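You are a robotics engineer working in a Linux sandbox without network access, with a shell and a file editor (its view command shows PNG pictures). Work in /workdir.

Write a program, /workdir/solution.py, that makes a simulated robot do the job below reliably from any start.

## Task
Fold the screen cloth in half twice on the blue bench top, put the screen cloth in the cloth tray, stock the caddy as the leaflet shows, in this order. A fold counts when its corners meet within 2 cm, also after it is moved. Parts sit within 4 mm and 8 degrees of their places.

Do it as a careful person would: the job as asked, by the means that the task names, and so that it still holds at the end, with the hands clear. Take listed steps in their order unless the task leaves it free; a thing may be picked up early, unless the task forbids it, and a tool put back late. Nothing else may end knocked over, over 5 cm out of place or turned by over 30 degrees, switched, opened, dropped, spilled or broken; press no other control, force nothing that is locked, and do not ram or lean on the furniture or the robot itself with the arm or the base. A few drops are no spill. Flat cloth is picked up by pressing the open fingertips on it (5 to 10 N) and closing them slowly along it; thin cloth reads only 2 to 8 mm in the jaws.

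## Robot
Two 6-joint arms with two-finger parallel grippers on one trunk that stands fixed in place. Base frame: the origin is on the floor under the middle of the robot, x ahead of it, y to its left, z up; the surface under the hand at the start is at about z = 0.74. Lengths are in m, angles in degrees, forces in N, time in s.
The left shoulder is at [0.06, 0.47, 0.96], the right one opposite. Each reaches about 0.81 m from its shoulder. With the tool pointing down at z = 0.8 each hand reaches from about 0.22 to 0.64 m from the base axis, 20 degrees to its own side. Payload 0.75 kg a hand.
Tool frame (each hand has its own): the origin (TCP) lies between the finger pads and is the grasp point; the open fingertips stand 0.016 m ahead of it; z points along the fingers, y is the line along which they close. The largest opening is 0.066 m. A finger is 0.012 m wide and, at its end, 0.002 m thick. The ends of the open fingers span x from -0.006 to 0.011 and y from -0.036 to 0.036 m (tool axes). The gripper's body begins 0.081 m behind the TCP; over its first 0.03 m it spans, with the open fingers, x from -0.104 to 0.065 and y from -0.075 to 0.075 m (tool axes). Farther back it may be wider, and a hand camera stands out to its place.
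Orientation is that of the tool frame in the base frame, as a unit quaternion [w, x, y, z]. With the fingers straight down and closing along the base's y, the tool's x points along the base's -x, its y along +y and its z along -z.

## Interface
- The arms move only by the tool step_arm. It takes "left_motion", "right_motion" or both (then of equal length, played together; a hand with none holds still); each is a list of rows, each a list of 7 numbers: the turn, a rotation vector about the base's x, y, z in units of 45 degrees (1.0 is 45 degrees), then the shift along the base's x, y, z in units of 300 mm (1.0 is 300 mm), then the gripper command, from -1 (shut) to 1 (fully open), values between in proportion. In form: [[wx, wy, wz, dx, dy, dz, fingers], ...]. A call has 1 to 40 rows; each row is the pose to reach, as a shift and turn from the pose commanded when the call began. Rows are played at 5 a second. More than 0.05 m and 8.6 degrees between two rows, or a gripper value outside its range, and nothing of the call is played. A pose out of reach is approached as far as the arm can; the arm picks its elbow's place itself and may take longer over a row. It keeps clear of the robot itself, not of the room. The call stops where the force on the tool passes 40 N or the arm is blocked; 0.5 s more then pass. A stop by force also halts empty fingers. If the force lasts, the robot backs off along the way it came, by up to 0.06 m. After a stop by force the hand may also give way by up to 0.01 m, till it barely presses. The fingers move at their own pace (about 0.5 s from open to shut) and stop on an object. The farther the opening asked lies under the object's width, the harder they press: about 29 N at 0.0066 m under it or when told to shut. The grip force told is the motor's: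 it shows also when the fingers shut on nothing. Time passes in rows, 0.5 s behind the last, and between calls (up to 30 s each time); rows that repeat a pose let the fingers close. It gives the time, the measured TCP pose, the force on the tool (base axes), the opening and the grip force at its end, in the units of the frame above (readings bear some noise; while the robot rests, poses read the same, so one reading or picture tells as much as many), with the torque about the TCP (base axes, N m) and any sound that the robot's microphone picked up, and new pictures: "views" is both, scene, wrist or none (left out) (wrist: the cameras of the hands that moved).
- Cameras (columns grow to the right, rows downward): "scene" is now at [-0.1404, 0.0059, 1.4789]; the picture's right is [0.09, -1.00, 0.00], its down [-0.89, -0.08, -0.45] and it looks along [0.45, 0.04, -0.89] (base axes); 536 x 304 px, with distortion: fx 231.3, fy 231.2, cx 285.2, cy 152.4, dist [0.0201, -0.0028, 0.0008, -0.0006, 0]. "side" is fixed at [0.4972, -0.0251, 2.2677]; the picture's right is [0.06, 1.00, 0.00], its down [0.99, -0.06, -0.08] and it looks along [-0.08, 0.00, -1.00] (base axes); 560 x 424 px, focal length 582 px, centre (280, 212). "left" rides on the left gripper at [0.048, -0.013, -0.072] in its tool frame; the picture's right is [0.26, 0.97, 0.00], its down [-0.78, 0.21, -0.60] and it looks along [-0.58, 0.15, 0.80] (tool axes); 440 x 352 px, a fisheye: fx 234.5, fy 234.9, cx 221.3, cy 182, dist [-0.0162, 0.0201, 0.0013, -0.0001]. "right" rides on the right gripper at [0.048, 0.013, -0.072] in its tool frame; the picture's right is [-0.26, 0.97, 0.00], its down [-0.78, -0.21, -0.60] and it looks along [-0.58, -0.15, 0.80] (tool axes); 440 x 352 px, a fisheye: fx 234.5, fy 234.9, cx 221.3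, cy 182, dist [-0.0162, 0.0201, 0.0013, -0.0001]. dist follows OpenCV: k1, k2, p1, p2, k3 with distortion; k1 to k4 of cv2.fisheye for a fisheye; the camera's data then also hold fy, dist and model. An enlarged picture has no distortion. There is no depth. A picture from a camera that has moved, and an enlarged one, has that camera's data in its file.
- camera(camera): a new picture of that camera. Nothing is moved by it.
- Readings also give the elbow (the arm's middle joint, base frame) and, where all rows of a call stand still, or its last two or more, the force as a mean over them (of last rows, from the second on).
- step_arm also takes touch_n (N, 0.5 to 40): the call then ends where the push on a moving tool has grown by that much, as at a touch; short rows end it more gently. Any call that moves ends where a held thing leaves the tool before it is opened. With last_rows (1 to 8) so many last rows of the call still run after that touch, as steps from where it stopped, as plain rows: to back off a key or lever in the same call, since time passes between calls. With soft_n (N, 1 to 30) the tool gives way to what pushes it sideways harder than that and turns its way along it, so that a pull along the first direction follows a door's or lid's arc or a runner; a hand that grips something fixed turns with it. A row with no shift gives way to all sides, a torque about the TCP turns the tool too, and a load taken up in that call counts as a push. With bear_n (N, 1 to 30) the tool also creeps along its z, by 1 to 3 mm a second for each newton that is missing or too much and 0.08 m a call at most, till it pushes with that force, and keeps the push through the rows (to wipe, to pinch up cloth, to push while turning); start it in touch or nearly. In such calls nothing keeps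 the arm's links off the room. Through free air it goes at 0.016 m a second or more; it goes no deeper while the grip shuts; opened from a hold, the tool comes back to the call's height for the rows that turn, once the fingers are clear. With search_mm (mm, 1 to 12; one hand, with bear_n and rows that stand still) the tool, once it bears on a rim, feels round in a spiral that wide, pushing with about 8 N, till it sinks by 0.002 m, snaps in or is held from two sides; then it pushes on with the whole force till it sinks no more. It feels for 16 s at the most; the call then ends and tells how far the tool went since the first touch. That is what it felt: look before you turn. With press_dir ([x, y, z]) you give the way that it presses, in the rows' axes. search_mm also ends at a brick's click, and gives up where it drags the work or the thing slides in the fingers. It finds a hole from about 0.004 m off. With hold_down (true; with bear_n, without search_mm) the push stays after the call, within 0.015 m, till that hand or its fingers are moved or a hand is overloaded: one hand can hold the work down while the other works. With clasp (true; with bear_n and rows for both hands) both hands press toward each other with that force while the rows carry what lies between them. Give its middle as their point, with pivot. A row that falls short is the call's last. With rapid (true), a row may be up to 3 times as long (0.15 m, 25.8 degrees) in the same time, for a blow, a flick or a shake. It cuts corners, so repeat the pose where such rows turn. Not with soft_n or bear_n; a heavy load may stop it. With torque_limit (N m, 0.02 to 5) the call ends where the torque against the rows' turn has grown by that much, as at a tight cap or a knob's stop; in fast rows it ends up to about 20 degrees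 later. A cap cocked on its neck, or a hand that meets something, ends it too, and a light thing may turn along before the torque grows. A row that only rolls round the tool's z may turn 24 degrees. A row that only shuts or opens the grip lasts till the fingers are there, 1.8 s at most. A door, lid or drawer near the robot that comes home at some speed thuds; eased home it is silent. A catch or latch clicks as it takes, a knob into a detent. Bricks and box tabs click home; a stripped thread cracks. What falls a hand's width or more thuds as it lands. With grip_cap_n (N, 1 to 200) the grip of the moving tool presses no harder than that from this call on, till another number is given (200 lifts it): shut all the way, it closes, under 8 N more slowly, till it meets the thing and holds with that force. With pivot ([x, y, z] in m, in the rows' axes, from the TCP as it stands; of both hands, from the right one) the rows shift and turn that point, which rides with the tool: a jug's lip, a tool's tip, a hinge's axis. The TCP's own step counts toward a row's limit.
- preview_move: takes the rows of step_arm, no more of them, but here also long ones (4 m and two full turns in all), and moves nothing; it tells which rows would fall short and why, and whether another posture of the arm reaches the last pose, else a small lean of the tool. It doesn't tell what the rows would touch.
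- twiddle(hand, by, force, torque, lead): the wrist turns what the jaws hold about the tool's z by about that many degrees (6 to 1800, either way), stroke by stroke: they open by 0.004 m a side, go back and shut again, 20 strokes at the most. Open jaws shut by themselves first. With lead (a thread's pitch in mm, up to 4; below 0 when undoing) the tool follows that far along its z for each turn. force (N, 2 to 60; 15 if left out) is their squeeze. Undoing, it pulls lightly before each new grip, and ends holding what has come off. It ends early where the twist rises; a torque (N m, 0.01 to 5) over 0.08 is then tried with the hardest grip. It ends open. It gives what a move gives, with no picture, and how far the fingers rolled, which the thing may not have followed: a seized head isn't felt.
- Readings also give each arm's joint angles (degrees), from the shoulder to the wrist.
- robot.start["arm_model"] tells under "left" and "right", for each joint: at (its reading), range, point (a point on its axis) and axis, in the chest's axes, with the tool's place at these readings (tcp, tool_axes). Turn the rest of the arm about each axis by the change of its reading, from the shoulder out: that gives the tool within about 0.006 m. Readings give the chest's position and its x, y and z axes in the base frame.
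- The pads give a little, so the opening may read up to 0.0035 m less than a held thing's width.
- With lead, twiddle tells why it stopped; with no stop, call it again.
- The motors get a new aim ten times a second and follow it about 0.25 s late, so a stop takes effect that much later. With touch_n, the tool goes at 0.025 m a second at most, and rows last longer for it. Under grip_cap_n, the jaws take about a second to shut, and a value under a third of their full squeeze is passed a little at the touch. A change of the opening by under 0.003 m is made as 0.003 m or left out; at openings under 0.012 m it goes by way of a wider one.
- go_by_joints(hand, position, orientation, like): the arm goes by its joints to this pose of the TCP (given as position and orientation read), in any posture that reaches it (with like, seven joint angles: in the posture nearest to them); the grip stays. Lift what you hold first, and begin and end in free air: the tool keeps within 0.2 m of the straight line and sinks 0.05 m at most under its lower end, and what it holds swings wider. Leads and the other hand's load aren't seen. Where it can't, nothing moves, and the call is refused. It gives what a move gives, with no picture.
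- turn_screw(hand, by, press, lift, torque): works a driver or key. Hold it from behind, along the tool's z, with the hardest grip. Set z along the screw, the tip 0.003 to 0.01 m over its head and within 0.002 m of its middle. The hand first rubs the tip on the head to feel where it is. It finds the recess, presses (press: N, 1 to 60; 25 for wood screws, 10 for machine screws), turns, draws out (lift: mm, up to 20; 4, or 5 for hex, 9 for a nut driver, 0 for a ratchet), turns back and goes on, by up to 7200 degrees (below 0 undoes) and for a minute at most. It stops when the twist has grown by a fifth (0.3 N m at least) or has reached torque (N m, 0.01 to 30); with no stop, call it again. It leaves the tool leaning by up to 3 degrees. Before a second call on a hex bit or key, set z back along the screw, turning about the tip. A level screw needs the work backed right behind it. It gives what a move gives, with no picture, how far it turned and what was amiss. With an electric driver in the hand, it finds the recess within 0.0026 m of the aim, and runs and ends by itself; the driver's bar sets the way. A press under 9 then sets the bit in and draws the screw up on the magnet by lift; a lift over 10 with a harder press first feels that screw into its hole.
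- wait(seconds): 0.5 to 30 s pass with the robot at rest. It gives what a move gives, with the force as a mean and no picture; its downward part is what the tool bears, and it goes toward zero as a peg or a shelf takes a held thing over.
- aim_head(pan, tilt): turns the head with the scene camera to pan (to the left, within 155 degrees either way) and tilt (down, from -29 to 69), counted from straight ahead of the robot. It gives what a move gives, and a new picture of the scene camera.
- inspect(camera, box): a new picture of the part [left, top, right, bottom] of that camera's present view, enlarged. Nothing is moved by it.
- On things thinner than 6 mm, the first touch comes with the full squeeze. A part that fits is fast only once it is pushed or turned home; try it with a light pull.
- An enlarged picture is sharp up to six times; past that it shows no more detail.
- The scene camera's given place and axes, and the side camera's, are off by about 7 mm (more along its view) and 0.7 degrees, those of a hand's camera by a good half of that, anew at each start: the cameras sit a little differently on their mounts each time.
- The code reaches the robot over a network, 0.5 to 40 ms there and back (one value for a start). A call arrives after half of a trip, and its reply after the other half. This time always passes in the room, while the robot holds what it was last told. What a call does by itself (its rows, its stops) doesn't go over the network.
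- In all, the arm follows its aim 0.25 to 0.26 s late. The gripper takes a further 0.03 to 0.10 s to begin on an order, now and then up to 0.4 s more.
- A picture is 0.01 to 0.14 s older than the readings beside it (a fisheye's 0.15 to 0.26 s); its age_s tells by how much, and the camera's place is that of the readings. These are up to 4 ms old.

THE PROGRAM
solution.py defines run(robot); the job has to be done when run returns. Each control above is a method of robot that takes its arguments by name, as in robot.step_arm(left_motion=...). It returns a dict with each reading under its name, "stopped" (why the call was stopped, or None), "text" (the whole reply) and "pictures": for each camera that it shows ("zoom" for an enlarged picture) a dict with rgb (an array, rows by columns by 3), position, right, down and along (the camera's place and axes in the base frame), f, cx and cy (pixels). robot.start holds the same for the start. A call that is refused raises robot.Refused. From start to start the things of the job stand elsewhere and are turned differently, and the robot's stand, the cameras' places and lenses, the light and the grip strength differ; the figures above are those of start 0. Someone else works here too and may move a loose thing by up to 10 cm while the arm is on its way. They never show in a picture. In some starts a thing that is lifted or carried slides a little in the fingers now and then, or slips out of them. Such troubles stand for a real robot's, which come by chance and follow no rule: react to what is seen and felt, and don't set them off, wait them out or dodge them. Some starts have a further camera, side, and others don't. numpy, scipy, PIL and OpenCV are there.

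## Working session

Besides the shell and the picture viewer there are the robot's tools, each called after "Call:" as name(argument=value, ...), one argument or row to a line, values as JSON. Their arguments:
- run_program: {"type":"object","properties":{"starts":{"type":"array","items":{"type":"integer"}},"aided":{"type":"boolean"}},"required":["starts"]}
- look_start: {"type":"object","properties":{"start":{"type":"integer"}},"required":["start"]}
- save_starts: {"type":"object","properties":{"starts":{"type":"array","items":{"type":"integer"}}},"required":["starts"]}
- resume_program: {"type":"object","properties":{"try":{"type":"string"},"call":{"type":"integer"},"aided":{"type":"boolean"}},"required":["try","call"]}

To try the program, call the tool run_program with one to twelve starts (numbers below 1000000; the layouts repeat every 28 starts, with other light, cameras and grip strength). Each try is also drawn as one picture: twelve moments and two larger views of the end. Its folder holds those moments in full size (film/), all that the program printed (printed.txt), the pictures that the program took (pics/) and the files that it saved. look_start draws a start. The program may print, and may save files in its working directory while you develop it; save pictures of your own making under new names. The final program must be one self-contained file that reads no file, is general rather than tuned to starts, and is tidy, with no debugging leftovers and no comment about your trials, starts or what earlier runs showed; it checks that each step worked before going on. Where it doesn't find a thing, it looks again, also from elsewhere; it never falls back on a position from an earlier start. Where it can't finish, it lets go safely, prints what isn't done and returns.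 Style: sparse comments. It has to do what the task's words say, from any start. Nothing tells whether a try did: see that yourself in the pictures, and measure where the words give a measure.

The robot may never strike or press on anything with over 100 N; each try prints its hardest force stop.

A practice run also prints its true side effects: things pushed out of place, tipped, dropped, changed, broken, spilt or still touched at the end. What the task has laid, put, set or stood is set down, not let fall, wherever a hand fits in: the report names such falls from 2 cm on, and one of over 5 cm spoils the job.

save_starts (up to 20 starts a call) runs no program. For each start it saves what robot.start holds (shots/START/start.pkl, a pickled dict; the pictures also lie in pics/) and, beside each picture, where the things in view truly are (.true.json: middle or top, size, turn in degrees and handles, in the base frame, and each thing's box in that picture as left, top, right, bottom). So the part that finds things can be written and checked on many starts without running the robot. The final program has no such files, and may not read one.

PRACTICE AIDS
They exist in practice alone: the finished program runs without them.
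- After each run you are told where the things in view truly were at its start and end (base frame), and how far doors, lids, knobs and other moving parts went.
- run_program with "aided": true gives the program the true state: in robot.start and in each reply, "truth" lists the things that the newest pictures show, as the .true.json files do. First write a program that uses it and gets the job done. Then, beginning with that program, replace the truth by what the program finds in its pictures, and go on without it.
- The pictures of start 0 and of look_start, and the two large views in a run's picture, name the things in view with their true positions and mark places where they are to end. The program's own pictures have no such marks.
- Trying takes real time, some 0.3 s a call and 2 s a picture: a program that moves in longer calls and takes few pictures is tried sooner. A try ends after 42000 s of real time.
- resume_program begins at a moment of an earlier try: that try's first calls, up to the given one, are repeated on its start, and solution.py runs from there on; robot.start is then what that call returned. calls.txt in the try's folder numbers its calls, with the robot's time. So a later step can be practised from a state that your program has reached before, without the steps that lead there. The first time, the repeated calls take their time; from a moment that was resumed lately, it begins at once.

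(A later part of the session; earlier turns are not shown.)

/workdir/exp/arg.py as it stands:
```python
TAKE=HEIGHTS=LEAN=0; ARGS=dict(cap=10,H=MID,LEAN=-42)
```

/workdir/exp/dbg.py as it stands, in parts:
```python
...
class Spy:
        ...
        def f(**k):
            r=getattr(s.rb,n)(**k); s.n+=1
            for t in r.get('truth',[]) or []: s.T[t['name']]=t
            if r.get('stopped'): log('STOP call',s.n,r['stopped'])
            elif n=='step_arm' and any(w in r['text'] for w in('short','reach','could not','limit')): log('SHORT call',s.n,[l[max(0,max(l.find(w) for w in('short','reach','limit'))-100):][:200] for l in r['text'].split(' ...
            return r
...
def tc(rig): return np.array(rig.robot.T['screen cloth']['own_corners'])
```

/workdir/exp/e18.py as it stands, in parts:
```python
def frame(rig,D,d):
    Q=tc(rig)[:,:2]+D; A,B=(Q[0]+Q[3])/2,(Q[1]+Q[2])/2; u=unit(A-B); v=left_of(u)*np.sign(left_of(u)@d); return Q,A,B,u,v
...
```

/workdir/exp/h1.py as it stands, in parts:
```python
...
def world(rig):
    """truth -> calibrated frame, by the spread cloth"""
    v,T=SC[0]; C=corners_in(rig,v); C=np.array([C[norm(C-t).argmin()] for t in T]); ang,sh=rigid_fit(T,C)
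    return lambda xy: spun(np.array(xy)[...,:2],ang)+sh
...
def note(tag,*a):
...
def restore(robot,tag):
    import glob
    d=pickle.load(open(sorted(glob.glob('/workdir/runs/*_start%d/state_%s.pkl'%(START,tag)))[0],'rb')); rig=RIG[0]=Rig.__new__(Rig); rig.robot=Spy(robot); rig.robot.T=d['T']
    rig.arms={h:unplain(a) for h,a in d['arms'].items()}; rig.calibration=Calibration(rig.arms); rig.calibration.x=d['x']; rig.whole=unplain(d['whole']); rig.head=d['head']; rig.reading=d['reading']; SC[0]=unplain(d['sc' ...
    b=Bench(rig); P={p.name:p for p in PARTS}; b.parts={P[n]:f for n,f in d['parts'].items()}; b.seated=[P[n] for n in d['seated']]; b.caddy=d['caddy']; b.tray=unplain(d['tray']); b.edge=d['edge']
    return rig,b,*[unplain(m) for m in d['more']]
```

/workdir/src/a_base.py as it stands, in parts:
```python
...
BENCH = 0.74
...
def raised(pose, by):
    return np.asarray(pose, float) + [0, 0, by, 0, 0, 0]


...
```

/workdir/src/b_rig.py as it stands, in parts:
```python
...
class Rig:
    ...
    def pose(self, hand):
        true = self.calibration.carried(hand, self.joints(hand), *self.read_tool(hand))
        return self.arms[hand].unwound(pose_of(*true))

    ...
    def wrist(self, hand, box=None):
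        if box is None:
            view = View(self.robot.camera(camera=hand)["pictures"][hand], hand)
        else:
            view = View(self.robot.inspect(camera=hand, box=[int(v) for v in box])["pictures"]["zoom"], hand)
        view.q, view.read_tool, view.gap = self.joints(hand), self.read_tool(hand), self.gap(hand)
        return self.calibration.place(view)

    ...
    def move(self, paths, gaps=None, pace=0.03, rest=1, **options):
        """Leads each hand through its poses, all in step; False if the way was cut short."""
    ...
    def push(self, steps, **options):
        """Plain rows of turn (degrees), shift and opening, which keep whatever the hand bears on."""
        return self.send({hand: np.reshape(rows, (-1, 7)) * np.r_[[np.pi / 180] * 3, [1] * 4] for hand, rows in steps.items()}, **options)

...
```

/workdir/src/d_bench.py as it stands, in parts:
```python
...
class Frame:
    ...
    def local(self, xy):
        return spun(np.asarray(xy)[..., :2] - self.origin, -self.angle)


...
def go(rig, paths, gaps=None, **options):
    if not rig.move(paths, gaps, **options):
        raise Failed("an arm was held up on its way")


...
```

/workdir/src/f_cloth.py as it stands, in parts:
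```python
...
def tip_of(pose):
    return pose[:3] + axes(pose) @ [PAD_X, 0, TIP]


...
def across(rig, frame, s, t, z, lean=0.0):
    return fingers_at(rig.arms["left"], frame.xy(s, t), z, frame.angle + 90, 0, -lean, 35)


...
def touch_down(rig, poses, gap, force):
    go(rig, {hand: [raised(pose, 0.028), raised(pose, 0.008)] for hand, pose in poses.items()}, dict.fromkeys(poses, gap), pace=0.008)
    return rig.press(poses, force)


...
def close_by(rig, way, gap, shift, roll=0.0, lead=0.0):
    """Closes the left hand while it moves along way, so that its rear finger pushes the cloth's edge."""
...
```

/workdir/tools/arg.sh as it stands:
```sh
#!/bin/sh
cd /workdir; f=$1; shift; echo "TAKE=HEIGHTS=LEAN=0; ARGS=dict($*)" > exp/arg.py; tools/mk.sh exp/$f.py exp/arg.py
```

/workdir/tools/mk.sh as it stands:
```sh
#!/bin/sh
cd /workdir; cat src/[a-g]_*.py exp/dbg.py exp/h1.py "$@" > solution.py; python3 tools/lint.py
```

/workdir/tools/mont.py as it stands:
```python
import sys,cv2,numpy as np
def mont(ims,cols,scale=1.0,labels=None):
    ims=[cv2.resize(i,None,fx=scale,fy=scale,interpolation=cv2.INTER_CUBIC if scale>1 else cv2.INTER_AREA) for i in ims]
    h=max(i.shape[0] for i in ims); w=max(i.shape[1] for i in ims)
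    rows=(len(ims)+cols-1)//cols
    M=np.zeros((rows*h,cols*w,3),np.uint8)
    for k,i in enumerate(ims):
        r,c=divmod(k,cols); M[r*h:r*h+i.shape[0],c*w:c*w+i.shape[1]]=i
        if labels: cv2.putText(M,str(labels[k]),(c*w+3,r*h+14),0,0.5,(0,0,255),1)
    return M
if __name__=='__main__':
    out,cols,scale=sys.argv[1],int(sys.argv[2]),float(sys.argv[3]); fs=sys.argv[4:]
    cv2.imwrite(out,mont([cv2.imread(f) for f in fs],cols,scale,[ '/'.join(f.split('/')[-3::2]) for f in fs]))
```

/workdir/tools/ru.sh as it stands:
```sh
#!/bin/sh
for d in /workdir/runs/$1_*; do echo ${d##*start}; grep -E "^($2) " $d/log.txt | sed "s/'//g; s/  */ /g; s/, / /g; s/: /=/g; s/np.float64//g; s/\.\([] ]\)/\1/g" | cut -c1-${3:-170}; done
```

Call:
resume_program(
  try="051_start76",
  call=84,
  aided=true,
)

```text
start 76: the program ran to its end; ended at 183 s after 20 calls; force stops 0; side effects: none; picture: runs/064_start76/film.png
truly, at the start (base frame, m): screen cloth middle [0.37, 0.07, 0.741], its own corners [[0.224, 0.223, 0.741], [0.217, -0.075, 0.741], [0.515, -0.077, 0.742], [0.52, 0.211, 0.741]], 100% lying open; blue bench top top [0.535, 0.025, 0.74], turned -90.0 degrees; cloth tray inside top [0.385, 0.36, 0.744], turned -90.0 degrees; cleaning caddy middle [0.467, -0.262, 0.754], turned 93.0 degrees; solvent bottle middle [0.257, -0.424, 0.793], turned 174.0 degrees; screen spray middle [0.313, -0.15, 0.794], turned 85.0 degrees; finger cot tube middle [0.232, -0.357, 0.775], turned 167.0 degrees; air blower middle [0.338, -0.209, 0.794], turned -83.0 degrees; swab tube middle [0.231, -0.295, 0.783], turned 140.0 degrees; lens brush middle [0.286, -0.298, 0.78], turned 160.0 degrees; inspection torch middle [0.346, -0.378, 0.782], turned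 -127.0 degrees; sticker tub middle [0.342, -0.321, 0.769], turned -13.0 degrees; leaflet middle [0.695, -0.257, 0.873], turned -85.0 degrees; cloth tray middle [0.385, 0.36, 0.752], turned -90.0 degrees
truly, at the end (base frame, m): screen cloth middle [0.379, 0.381, 0.748], its own corners [[0.445, 0.307, 0.746], [0.447, 0.307, 0.754], [0.446, 0.311, 0.759], [0.44, 0.308, 0.745]], 26% lying open; blue bench top top [0.535, 0.025, 0.74], turned -90.0 degrees; cloth tray inside top [0.385, 0.36, 0.744], turned -90.0 degrees; cleaning caddy middle [0.467, -0.262, 0.754], turned 93.0 degrees; solvent bottle middle [0.257, -0.424, 0.793], turned 174.0 degrees; screen spray middle [0.313, -0.15, 0.794], turned 85.0 degrees; finger cot tube middle [0.232, -0.357, 0.775], turned 167.0 degrees; air blower middle [0.338, -0.209, 0.794], turned -83.0 degrees; swab tube middle [0.231, -0.295, 0.783], turned 140.0 degrees; lens brush middle [0.286, -0.298, 0.78], turned 160.0 degrees; inspection torch middle [0.346, -0.378, 0.782], turned -127.0 degrees; sticker tub middle [0.342, -0.321, 0.769], turned -13.0 degrees; cloth tray middle [0.385, 0.36, 0.752], turned -90.0 degrees; pack of surface wipes middle [0.805, 0.225, 0.766], turned -93.0 degrees; box of nitrile gloves middle [0.795, 0.495, 0.773], turned -88.0 degrees; red lead middle [0.342, -0.915, 0.742]
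```

Call:
resume_program(
  try="051_start75",
  call=87,
  aided=true,
)

```text
start 75: the program ran to its end; ended at 186 s after 20 calls; force stops 0; side effects: none; picture: runs/065_start75/film.png
truly, at the start (base frame, m): screen cloth middle [0.407, 0.12, 0.741], its own corners [[0.243, 0.253, 0.741], [0.273, -0.043, 0.741], [0.57, -0.008, 0.742], [0.539, 0.279, 0.741]], 100% lying open; blue bench top top [0.585, 0.075, 0.74], turned -90.0 degrees; cloth tray inside top [0.435, 0.41, 0.744], turned -90.0 degrees; cleaning caddy middle [0.554, -0.308, 0.754], turned -65.0 degrees; solvent bottle middle [0.398, -0.307, 0.793], turned 50.0 degrees; screen spray middle [0.264, -0.337, 0.794], turned -171.0 degrees; finger cot tube middle [0.329, -0.388, 0.775], turned 166.0 degrees; air blower middle [0.293, -0.264, 0.794], turned 148.0 degrees; swab tube middle [0.291, -0.1, 0.783], turned -156.0 degrees; lens brush middle [0.447, -0.135, 0.78], turned -152.0 degrees; inspection torch middle [0.368, -0.442, 0.782], turned 43.0 degrees; sticker tub middle [0.385, -0.114, 0.769], turned -142.0 degrees; cloth tray middle [0.435, 0.41, 0.752], turned -90.0 degrees; leaflet middle [0.774, -0.225, 0.873], turned -90.0 degrees
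truly, at the end (base frame, m): screen cloth middle [0.431, 0.417, 0.748], its own corners [[0.512, 0.358, 0.747], [0.508, 0.354, 0.752], [0.508, 0.366, 0.758], [0.508, 0.36, 0.745]], 26% lying open; blue bench top top [0.585, 0.075, 0.74], turned -90.0 degrees; cloth tray inside top [0.435, 0.41, 0.744], turned -90.0 degrees; cleaning caddy middle [0.554, -0.308, 0.754], turned -65.0 degrees; solvent bottle middle [0.398, -0.307, 0.793], turned 50.0 degrees; screen spray middle [0.264, -0.337, 0.794], turned -171.0 degrees; finger cot tube middle [0.329, -0.388, 0.775], turned 166.0 degrees; air blower middle [0.293, -0.264, 0.794], turned 148.0 degrees; swab tube middle [0.291, -0.1, 0.783], turned -156.0 degrees; lens brush middle [0.447, -0.135, 0.78], turned -152.0 degrees; inspection torch middle [0.368, -0.442, 0.782], turned 43.0 degrees; sticker tub middle [0.385, -0.114, 0.769], turned -142.0 degrees; cloth tray middle [0.435, 0.41, 0.752], turned -90.0 degrees; pack of surface wipes middle [0.855, 0.275, 0.766], turned -93.0 degrees; box of nitrile gloves middle [0.845, 0.545, 0.773], turned -88.0 degrees; red lead middle [0.392, -0.865, 0.742]
```

```bash
cd /workdir; for r in 063 064 065; do tools/ru.sh $r 'C (land|hold|mid|down|tray)|N (land|stroked)|STOP|SHORT|SAVE'; done
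```

```text
74
N land #7 [-10.3 -4.1] -10.6 3.1 -4.9
C land #7 (-0 7 0) (0 5 12) (-11 5 16) max 20 top 17 c3 (72 89 0) 
C hold #10 (0 6 1) (2 4 13) (-12 5 16) max 21 top 23 c3 (77 90 0) [-41.9 7.4] 9.2 7.9
C mid #12 (1 6 1) (2 4 13) (-30 19 18) max 40 top 59 c3 (72 65 0) 3.2 [-31.4 7.1]
C mid #14 (1 6 1) (0 7 12) (-37 23 13) max 45 top 37 c3 (72 70 4) 3.2 [-41.4 7 ]
C tray #19 (1 6 1) (0 7 12) (-37 23 13) max 45 top 22 c3 (70 70 4) 
76
N land #7 [-11 -3.9] -11.4 2.0 -4.8
C land #7 (0 7 2) (4 7 9) (1 4 16) max 16 top 22 c3 (88 65 0) 
C hold #10 (1 6 2) (4 6 9) (-0 3 16) max 16 top 29 c3 (89 65 0) [-39.4 5.2] 14.8 7.9
C mid #12 (2 5 1) (4 3 10) (0 1 16) max 16 top 68 c3 (69 59 0) 4.2 [-28.3 3.9]
C mid #14 (1 4 1) (1 6 9) (-2 6 14) max 15 top 50 c3 (73 54 4) 4.2 [-38.9 5 ]
C tray #19 (1 5 1) (1 7 9) (-3 6 14) max 16 top 27 c3 (72 54 4) 
75
N land #7 [-8.7 -4.8] -8.4 2.8 -5.1
C land #7 (1 5 1) (6 -1 7) (1 -2 13) max 14 top 17 c3 (74 72 0) 
C hold #10 (1 5 1) (6 -1 7) (-2 -1 13) max 14 top 23 c3 (74 72 0) [-38.2 5.8] 12.8 8.3
C mid #12 (2 3 2) (7 -2 7) (-0 -2 14) max 14 top 59 c3 (72 69 0) 10.9 [-27.1 4.8]
C mid #14 (2 4 2) (5 -1 7) (-7 0 13) max 15 top 37 c3 (75 73 4) 10.5 [-36.7 6.9]
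C tray #19 (2 4 2) (6 -0 7) (-6 0 13) max 14 top 23 c3 (71 73 4) 
```

```bash
cd /workdir
head -3 runs/053_start75/calls.txt | cut -c1-150; tail -2 runs/053_start75/calls.txt | cut -c1-150; sed -n '106,110p' runs/053_start75/calls.txt | cut -c1-200
cat > exp/e45.py <<'E'
SIDEWAYS=0.002; TAP=(0.009,0.012); CURVE=(0.07,0.09)
def tl(rig,f):
    Q=tc(rig)[[3,0,1,2]]; return f.local(world(rig)(Q))
def nudge(rig, frame, edge, t, by, floor, force=4, lean=3, inside=0.009):
    gap=by+inside+0.002; s=edge-inside+gap/2
    P=lambda z: across(rig,frame,s,t,floor+z,lean)
    go(rig,{'left':P(0.05)},{'left':gap})
    touch_down(rig,{'left':P(0.004)},gap,force)
    p=tip_of(rig.pose('left')); note('pressed',(frame.local(p)-[s,t])*1000,(p[2]-BENCH-floor)*1000,rig.gap('left')*1000,rig.reading['left_force']); rig.wrist('left')
    rig.push({'left':[[0,0,0,*frame.u*(by/2*k+0.003*min(1,3*k)),0,gap-by*k] for k in np.r_[np.linspace(1/6,1,6),1]]})
    q=tip_of(rig.pose('left')); note('stroked',by*1000,(frame.local(q)-frame.local(p))*1000,(q[2]-BENCH-floor)*1000,rig.gap('left')*1000,rig.reading['left_force']); rig.wrist('left')
    go(rig, {"left": raised(rig.pose("left"), 0.05)}, pace=0.012)
def run(robot):
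    rig,bench,goal=restore(robot,'tray')
    for k in range(2):
        L=tl(rig,goal); by=min(0.016,L[:3,0].max()-L[3,0]-0.004)
        if by<0.005: break
        nudge(rig,goal,L[3,0],L[3,1]-0.018,by,0.004,**ARGS)
        go(rig, {"left": across(rig, goal, 0.07, 0.06, 0.09)}, {"left": 0.04}, rest=2); rig.wrist('left'); note('cloth',goal,'tray')
E
tools/arg.sh e45 ""
```

```text
1 3.8 s step_arm
2 4.9 s aim_head
3 5.0 s camera
127 210.1 s camera
128 210.2 s inspect
106 184.3 s camera
107 184.3 s inspect
108 185.1 s step_arm
109 186.7 s step_arm
110 189.0 s step_arm
```

Call:
resume_program(
  try="053_start75",
  call=108,
  aided=true,
)

```text
start 75: the program crashed; ended at 206 s after 19 calls; force stops 0; side effects: none; picture: runs/066_start75/film.png
truly, at the start (base frame, m): screen cloth middle [0.407, 0.12, 0.741], its own corners [[0.243, 0.253, 0.741], [0.273, -0.043, 0.741], [0.57, -0.008, 0.742], [0.539, 0.279, 0.741]], 100% lying open; blue bench top top [0.585, 0.075, 0.74], turned -90.0 degrees; cloth tray inside top [0.435, 0.41, 0.744], turned -90.0 degrees; cleaning caddy middle [0.554, -0.308, 0.754], turned -65.0 degrees; solvent bottle middle [0.398, -0.307, 0.793], turned 50.0 degrees; screen spray middle [0.264, -0.337, 0.794], turned -171.0 degrees; finger cot tube middle [0.329, -0.388, 0.775], turned 166.0 degrees; air blower middle [0.293, -0.264, 0.794], turned 148.0 degrees; swab tube middle [0.291, -0.1, 0.783], turned -156.0 degrees; lens brush middle [0.447, -0.135, 0.78], turned -152.0 degrees; inspection torch middle [0.368, -0.442, 0.782], turned 43.0 degrees; sticker tub middle [0.385, -0.114, 0.769], turned -142.0 degrees; cloth tray middle [0.435, 0.41, 0.752], turned -90.0 degrees; leaflet middle [0.774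, -0.225, 0.873], turned -90.0 degrees
truly, at the end (base frame, m): screen cloth middle [0.437, 0.379, 0.748], its own corners [[0.508, 0.307, 0.747], [0.504, 0.304, 0.747], [0.507, 0.319, 0.759], [0.506, 0.31, 0.745]], 26% lying open; blue bench top top [0.585, 0.075, 0.74], turned -90.0 degrees; cloth tray inside top [0.435, 0.41, 0.744], turned -90.0 degrees; cleaning caddy middle [0.554, -0.308, 0.754], turned -65.0 degrees; solvent bottle middle [0.398, -0.307, 0.793], turned 50.0 degrees; screen spray middle [0.264, -0.337, 0.794], turned -171.0 degrees; finger cot tube middle [0.329, -0.388, 0.775], turned 166.0 degrees; air blower middle [0.293, -0.264, 0.794], turned 148.0 degrees; swab tube middle [0.291, -0.1, 0.783], turned -156.0 degrees; lens brush middle [0.447, -0.135, 0.78], turned -152.0 degrees; inspection torch middle [0.368, -0.442, 0.782], turned 43.0 degrees; sticker tub middle [0.385, -0.114, 0.769], turned -142.0 degrees; cloth tray middle [0.435, 0.41, 0.752], turned -90.0 degrees; pack of surface wipes middle [0.855, 0.275, 0.766], turned -93.0 degrees; red lead middle [0.392, -0.865, 0.742]; box of nitrile gloves middle [0.845, 0.545, 0.773], turned -88.0 degrees
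Traceback (most recent call last):
  File "solution.py", line 1708, in run
    nudge(rig,goal,L[3,0],L[3,1]-0.018,by,0.004,**ARGS)
    ~~~~~^^^^^^^^^^^^^^^^^^^^^^^^^^^^^^^^^^^^^^^^^^^^^^
  File "solution.py", line 1702, in nudge
    go(rig, {"left": raised(rig.pose("left"), 0.05)}, pace=0.012)
    ~~^^^^^^^^^^^^^^^^^^^^^^^^^^^^^^^^^^^^^^^^^^^^^^^^^^^^^^^^^^^
  File "solution.py", line 916, in go
    raise Failed("an arm was held up on its way")
<run_path>.Failed: an arm was held up on its way
```

Call:
resume_program(
  try="054_start77",
  call=129,
  aided=true,
)

```text
start 77: the program ran to its end; ended at 247 s after 22 calls; force stops 0; side effects: none; picture: runs/067_start77/film.png
truly, at the start (base frame, m): screen cloth middle [0.412, 0.213, 0.741], its own corners [[0.248, 0.346, 0.741], [0.278, 0.05, 0.741], [0.575, 0.085, 0.742], [0.544, 0.372, 0.741]], 100% lying open; blue bench top top [0.535, 0.175, 0.74], turned -90.0 degrees; cloth tray inside top [0.385, 0.51, 0.744], turned -90.0 degrees; cleaning caddy middle [0.525, -0.125, 0.754], turned -81.0 degrees; solvent bottle middle [0.397, -0.008, 0.793], turned 28.0 degrees; screen spray middle [0.332, -0.146, 0.794], turned 57.0 degrees; finger cot tube middle [0.352, -0.213, 0.775], turned 65.0 degrees; air blower middle [0.218, -0.168, 0.794], turned -100.0 degrees; swab tube middle [0.283, -0.286, 0.783], turned 72.0 degrees; lens brush middle [0.307, -0.069, 0.78], turned -36.0 degrees; inspection torch middle [0.294, -0.206, 0.782], turned -155.0 degrees; sticker tub middle [0.247, -0.035, 0.769], turned 18.0 degrees; cloth tray middle [0.385, 0.51, 0.752], turned -90.0 degrees; leaflet middle [0.728, -0.11, 0.873], turned -92.0 degrees
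truly, at the end (base frame, m): screen cloth middle [0.385, 0.482, 0.749], its own corners [[0.454, 0.408, 0.746], [0.454, 0.408, 0.754], [0.455, 0.422, 0.76], [0.449, 0.412, 0.745]], 26% lying open; blue bench top top [0.535, 0.175, 0.74], turned -90.0 degrees; cloth tray inside top [0.385, 0.51, 0.744], turned -90.0 degrees; cleaning caddy middle [0.525, -0.125, 0.754], turned -81.0 degrees; solvent bottle middle [0.395, -0.293, 0.793], turned 2.0 degrees; screen spray middle [0.332, -0.146, 0.794], turned 57.0 degrees; finger cot tube middle [0.352, -0.213, 0.775], turned 65.0 degrees; air blower middle [0.218, -0.168, 0.794], turned -100.0 degrees; swab tube middle [0.283, -0.286, 0.783], turned 72.0 degrees; lens brush middle [0.307, -0.069, 0.78], turned -36.0 degrees; inspection torch middle [0.294, -0.206, 0.782], turned -155.0 degrees; sticker tub middle [0.247, -0.035, 0.769], turned 18.0 degrees; cloth tray middle [0.385, 0.51, 0.752], turned -90.0 degrees; red lead middle [0.342, -0.765, 0.742]; red power plug middle [0.49, -0.73, 0.745], turned -90.0 degrees; pack of surface wipes middle [0.805, 0.375, 0.766], turned -93.0 degrees
```

```bash
cd /workdir; for r in 066 067; do tools/ru.sh $r 'C (land|hold|mid|down|tray)|N (pressed|stroked)|STOP|SHORT|SAVE'; done; cd runs; python3 ../tools/mont.py /tmp/m.png 4 0.9 $(ls 066_*/s_*l.png | head -4) $(ls 067_*/s_*l.png | head -4)
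```

```text
75
N pressed #4 [0.3 0.7] 4.9 27.0 [-0.6 0.1 8.6]
N stroked #6 16.0 [ 8.3 -0 ] 5.2 10.7 [-6.3 5.0 11.1]
C tray #10 (3 3 2) (7 -1 5) (-8 1 14) max 18 top 23 c3 (99 69 4) 
N pressed #15 [-0.7 0.9] 5.1 21.3 [-1.7 -0.9 12.5]
N stroked #17 11.0 [2.4 1.4] 4.9 11.6 [-12.7 7.3 11.4]
STOP call 19 stopped in row 4 (left hand)=the held thing left the tool; the commanded pose is now the measured one
77
N pressed #4 [0.3 0.1] 4.0 26.6 [-0.6 1.2 11.6]
N stroked #6 16.0 [9.5 0.7] 4.1 9.8 [-7.6 2.4 11.3]
C tray #10 (4 5 1) (4 5 10) (-11 4 17) max 22 top 37 c3 (98 63 4) 
N pressed #15 [-1 0.7] 4.1 22.4 [0.0 -0.6 10.7]
STOP call 17 stopped in row 5 (left hand)=the held thing left the tool; the commanded pose is now the measured one
N stroked #17 11.0 [2.7 0.2] 4.1 12.0 [-2.1 2.0 2.7]
C tray #21 (4 5 1) (4 5 9) (-10 6 15) max 20 top 37 c3 (104 63 4) 
```

View /tmp/m.png

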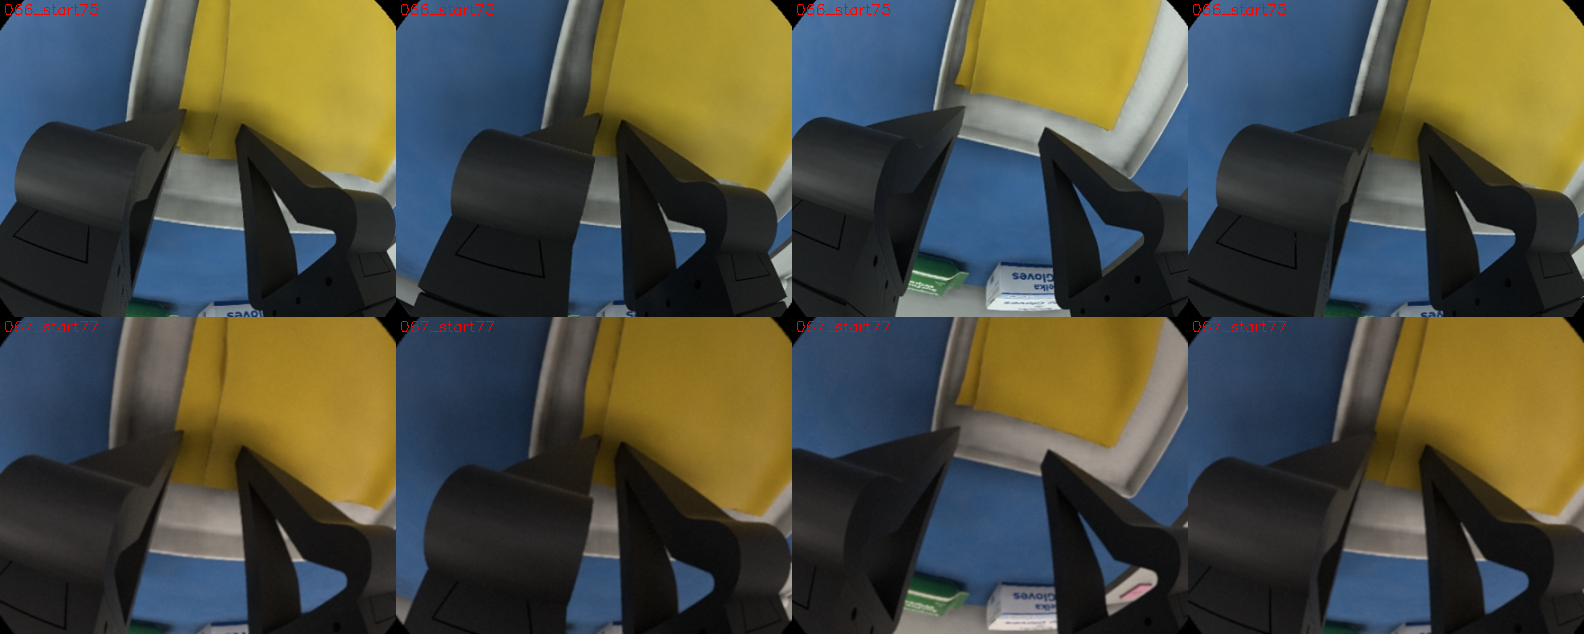

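```bash
cd /workdir
cat > exp/e46.py <<'E'
SIDEWAYS=0.002; TAP=(0.009,0.012); CURVE=(0.07,0.09)
def tl(rig,f):
    Q=tc(rig)[[3,0,1,2]]; return f.local(world(rig)(Q))
def draw(rig, frame, edge, t, by, floor, force=3, lean=2, gap=0.038, shift=0.018):
    s=edge+0.004-gap/2
    P=lambda s,z: across(rig,frame,s,t,floor+z,lean)
    go(rig,{'left':P(s,0.05)},{'left':gap})
    touch_down(rig,{'left':P(s,0.004)},gap,force)
    p=tip_of(rig.pose('left')); note('pressed',(frame.local(p)-[s,t])*1000,(p[2]-BENCH-floor)*1000,rig.gap('left')*1000,rig.reading['left_force'])
    close_by(rig,-frame.u,gap,shift)
    q=frame.local(tip_of(rig.pose('left'))); rig.wrist('left'); note('cloth',frame,'hold',q,rig.gap('left')*1000)
    rig.move({'left':P(q[0],0.022)},pace=0.005); rig.wrist('left'); note('cloth',frame,'mid',rig.gap('left')*1000)
    e=edge-0.03+by
    rig.move({'left':[P(e,0.02),P(e,0.011)]},pace=0.005); note('cloth',frame,'down',frame.local(tip_of(rig.pose('left'))),rig.gap('left')*1000)
    rig.move({'left':P(e+0.012,0.012)},{'left':0.024},pace=0.003,grip_cap_n=200)
    rig.move({'left':[P(e+0.022,0.013),P(e+0.022,0.05)]},pace=0.006)
def run(robot):
    rig,bench,goal=restore(robot,'tray')
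    L=tl(rig,goal); by=L[:3,0].mean()-L[3,0]
    draw(rig,goal,L[3,0],L[3,1]-0.022,by,0.004,**ARGS)
    go(rig, {"left": across(rig, goal, 0.07, 0.06, 0.09)}, {"left": 0.04}, rest=2); rig.wrist('left'); note('cloth',goal,'tray')
E
tools/arg.sh e46 ""
```

```text
(no output)
```

Call:
resume_program(
  try="053_start75",
  call=108,
  aided=true,
)

```text
start 75: the program ran to its end; ended at 202 s after 16 calls; force stops 0; side effects: none; picture: runs/068_start75/film.png
truly, at the start (base frame, m): screen cloth middle [0.407, 0.12, 0.741], its own corners [[0.243, 0.253, 0.741], [0.273, -0.043, 0.741], [0.57, -0.008, 0.742], [0.539, 0.279, 0.741]], 100% lying open; blue bench top top [0.585, 0.075, 0.74], turned -90.0 degrees; cloth tray inside top [0.435, 0.41, 0.744], turned -90.0 degrees; cleaning caddy middle [0.554, -0.308, 0.754], turned -65.0 degrees; solvent bottle middle [0.398, -0.307, 0.793], turned 50.0 degrees; screen spray middle [0.264, -0.337, 0.794], turned -171.0 degrees; finger cot tube middle [0.329, -0.388, 0.775], turned 166.0 degrees; air blower middle [0.293, -0.264, 0.794], turned 148.0 degrees; swab tube middle [0.291, -0.1, 0.783], turned -156.0 degrees; lens brush middle [0.447, -0.135, 0.78], turned -152.0 degrees; inspection torch middle [0.368, -0.442, 0.782], turned 43.0 degrees; sticker tub middle [0.385, -0.114, 0.769], turned -142.0 degrees; cloth tray middle [0.435, 0.41, 0.752], turned -90.0 degrees; leaflet middle [0.774, -0.225, 0.873], turned -90.0 degrees
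truly, at the end (base frame, m): screen cloth middle [0.429, 0.39, 0.748], its own corners [[0.513, 0.334, 0.747], [0.508, 0.329, 0.749], [0.506, 0.336, 0.759], [0.51, 0.337, 0.745]], 26% lying open; blue bench top top [0.585, 0.075, 0.74], turned -90.0 degrees; cloth tray inside top [0.435, 0.41, 0.744], turned -90.0 degrees; cleaning caddy middle [0.554, -0.308, 0.754], turned -65.0 degrees; solvent bottle middle [0.398, -0.307, 0.793], turned 50.0 degrees; screen spray middle [0.264, -0.337, 0.794], turned -171.0 degrees; finger cot tube middle [0.329, -0.388, 0.775], turned 166.0 degrees; air blower middle [0.293, -0.264, 0.794], turned 148.0 degrees; swab tube middle [0.291, -0.1, 0.783], turned -156.0 degrees; lens brush middle [0.447, -0.135, 0.78], turned -152.0 degrees; inspection torch middle [0.368, -0.442, 0.782], turned 43.0 degrees; sticker tub middle [0.385, -0.114, 0.769], turned -142.0 degrees; cloth tray middle [0.435, 0.41, 0.752], turned -90.0 degrees; pack of surface wipes middle [0.855, 0.275, 0.766], turned -93.0 degrees; red lead middle [0.392, -0.865, 0.742]; box of nitrile gloves middle [0.845, 0.545, 0.773], turned -88.0 degrees
```

Call:
resume_program(
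  try="054_start77",
  call=129,
  aided=true,
)

```text
start 77: the program ran to its end; ended at 242 s after 17 calls; force stops 0; side effects: none; picture: runs/069_start77/film.png
truly, at the start (base frame, m): screen cloth middle [0.412, 0.213, 0.741], its own corners [[0.248, 0.346, 0.741], [0.278, 0.05, 0.741], [0.575, 0.085, 0.742], [0.544, 0.372, 0.741]], 100% lying open; blue bench top top [0.535, 0.175, 0.74], turned -90.0 degrees; cloth tray inside top [0.385, 0.51, 0.744], turned -90.0 degrees; cleaning caddy middle [0.525, -0.125, 0.754], turned -81.0 degrees; solvent bottle middle [0.397, -0.008, 0.793], turned 28.0 degrees; screen spray middle [0.332, -0.146, 0.794], turned 57.0 degrees; finger cot tube middle [0.352, -0.213, 0.775], turned 65.0 degrees; air blower middle [0.218, -0.168, 0.794], turned -100.0 degrees; swab tube middle [0.283, -0.286, 0.783], turned 72.0 degrees; lens brush middle [0.307, -0.069, 0.78], turned -36.0 degrees; inspection torch middle [0.294, -0.206, 0.782], turned -155.0 degrees; sticker tub middle [0.247, -0.035, 0.769], turned 18.0 degrees; cloth tray middle [0.385, 0.51, 0.752], turned -90.0 degrees; leaflet middle [0.728, -0.11, 0.873], turned -92.0 degrees
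truly, at the end (base frame, m): screen cloth middle [0.378, 0.492, 0.75], its own corners [[0.462, 0.439, 0.746], [0.461, 0.438, 0.755], [0.452, 0.438, 0.757], [0.456, 0.441, 0.745]], 25% lying open; blue bench top top [0.535, 0.175, 0.74], turned -90.0 degrees; cloth tray inside top [0.385, 0.51, 0.744], turned -90.0 degrees; cleaning caddy middle [0.525, -0.125, 0.754], turned -81.0 degrees; solvent bottle middle [0.395, -0.293, 0.793], turned 2.0 degrees; screen spray middle [0.332, -0.146, 0.794], turned 57.0 degrees; finger cot tube middle [0.352, -0.213, 0.775], turned 65.0 degrees; air blower middle [0.218, -0.168, 0.794], turned -100.0 degrees; swab tube middle [0.283, -0.286, 0.783], turned 72.0 degrees; lens brush middle [0.307, -0.069, 0.78], turned -36.0 degrees; inspection torch middle [0.294, -0.206, 0.782], turned -155.0 degrees; sticker tub middle [0.247, -0.035, 0.769], turned 18.0 degrees; cloth tray middle [0.385, 0.51, 0.752], turned -90.0 degrees; red lead middle [0.342, -0.765, 0.742]; red power plug middle [0.49, -0.73, 0.745], turned -90.0 degrees; pack of surface wipes middle [0.805, 0.375, 0.766], turned -93.0 degrees
```

```bash
cd /workdir; for r in 068 069; do tools/ru.sh $r 'C (land|hold|mid|down|tray)|N (pressed|stroked)|STOP|SHORT|SAVE'; done; cd runs; python3 ../tools/mont.py /tmp/m.png 4 0.8 $(ls 068_*/s_*l.png | head -4) $(ls 068_*/s_*z.png | tail -1) $(ls 069_*/s_*l.png | head -4) $(ls 069_*/s_*z.png | tail -1)
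```

```text
75
N pressed #3 [0.6 0.2] 7.2 37.2 [2.1 -0.6 6.2]
C hold #5 (3 3 2) (7 -2 8) (-27 -8 6) max 35 top 28 c3 (77 76 4) [48 51.4] 2.6
C mid #8 (3 3 2) (8 -1 7) (-28 -10 22) max 40 top 38 c3 (79 74 4) 2.6
C down #10 (3 3 2) (7 -2 7) (-19 -10 12) max 28 top 29 c3 (80 75 4) [59.8 48.2] 2.6
C tray #15 (3 3 2) (8 -2 4) (1 -4 14) max 15 top 27 c3 (80 75 4) 
77
N pressed #4 [0.6 0.4] 4.7 36.7 [1.8 0.7 10.0]
C hold #6 (0 6 2) (1 5 12) (-28 -6 12) max 32 top 39 c3 (71 70 4) [41.3 46.4] 2.6
C mid #9 (2 6 1) (3 5 11) (-31 -9 29) max 46 top 51 c3 (74 70 4) 2.5
C down #11 (2 6 1) (2 4 11) (-13 -8 18) max 27 top 43 c3 (74 70 4) [59.2 44.4] 2.5
C tray #16 (2 6 1) (3 5 10) (3 -4 12) max 15 top 36 c3 (75 70 4) 
```

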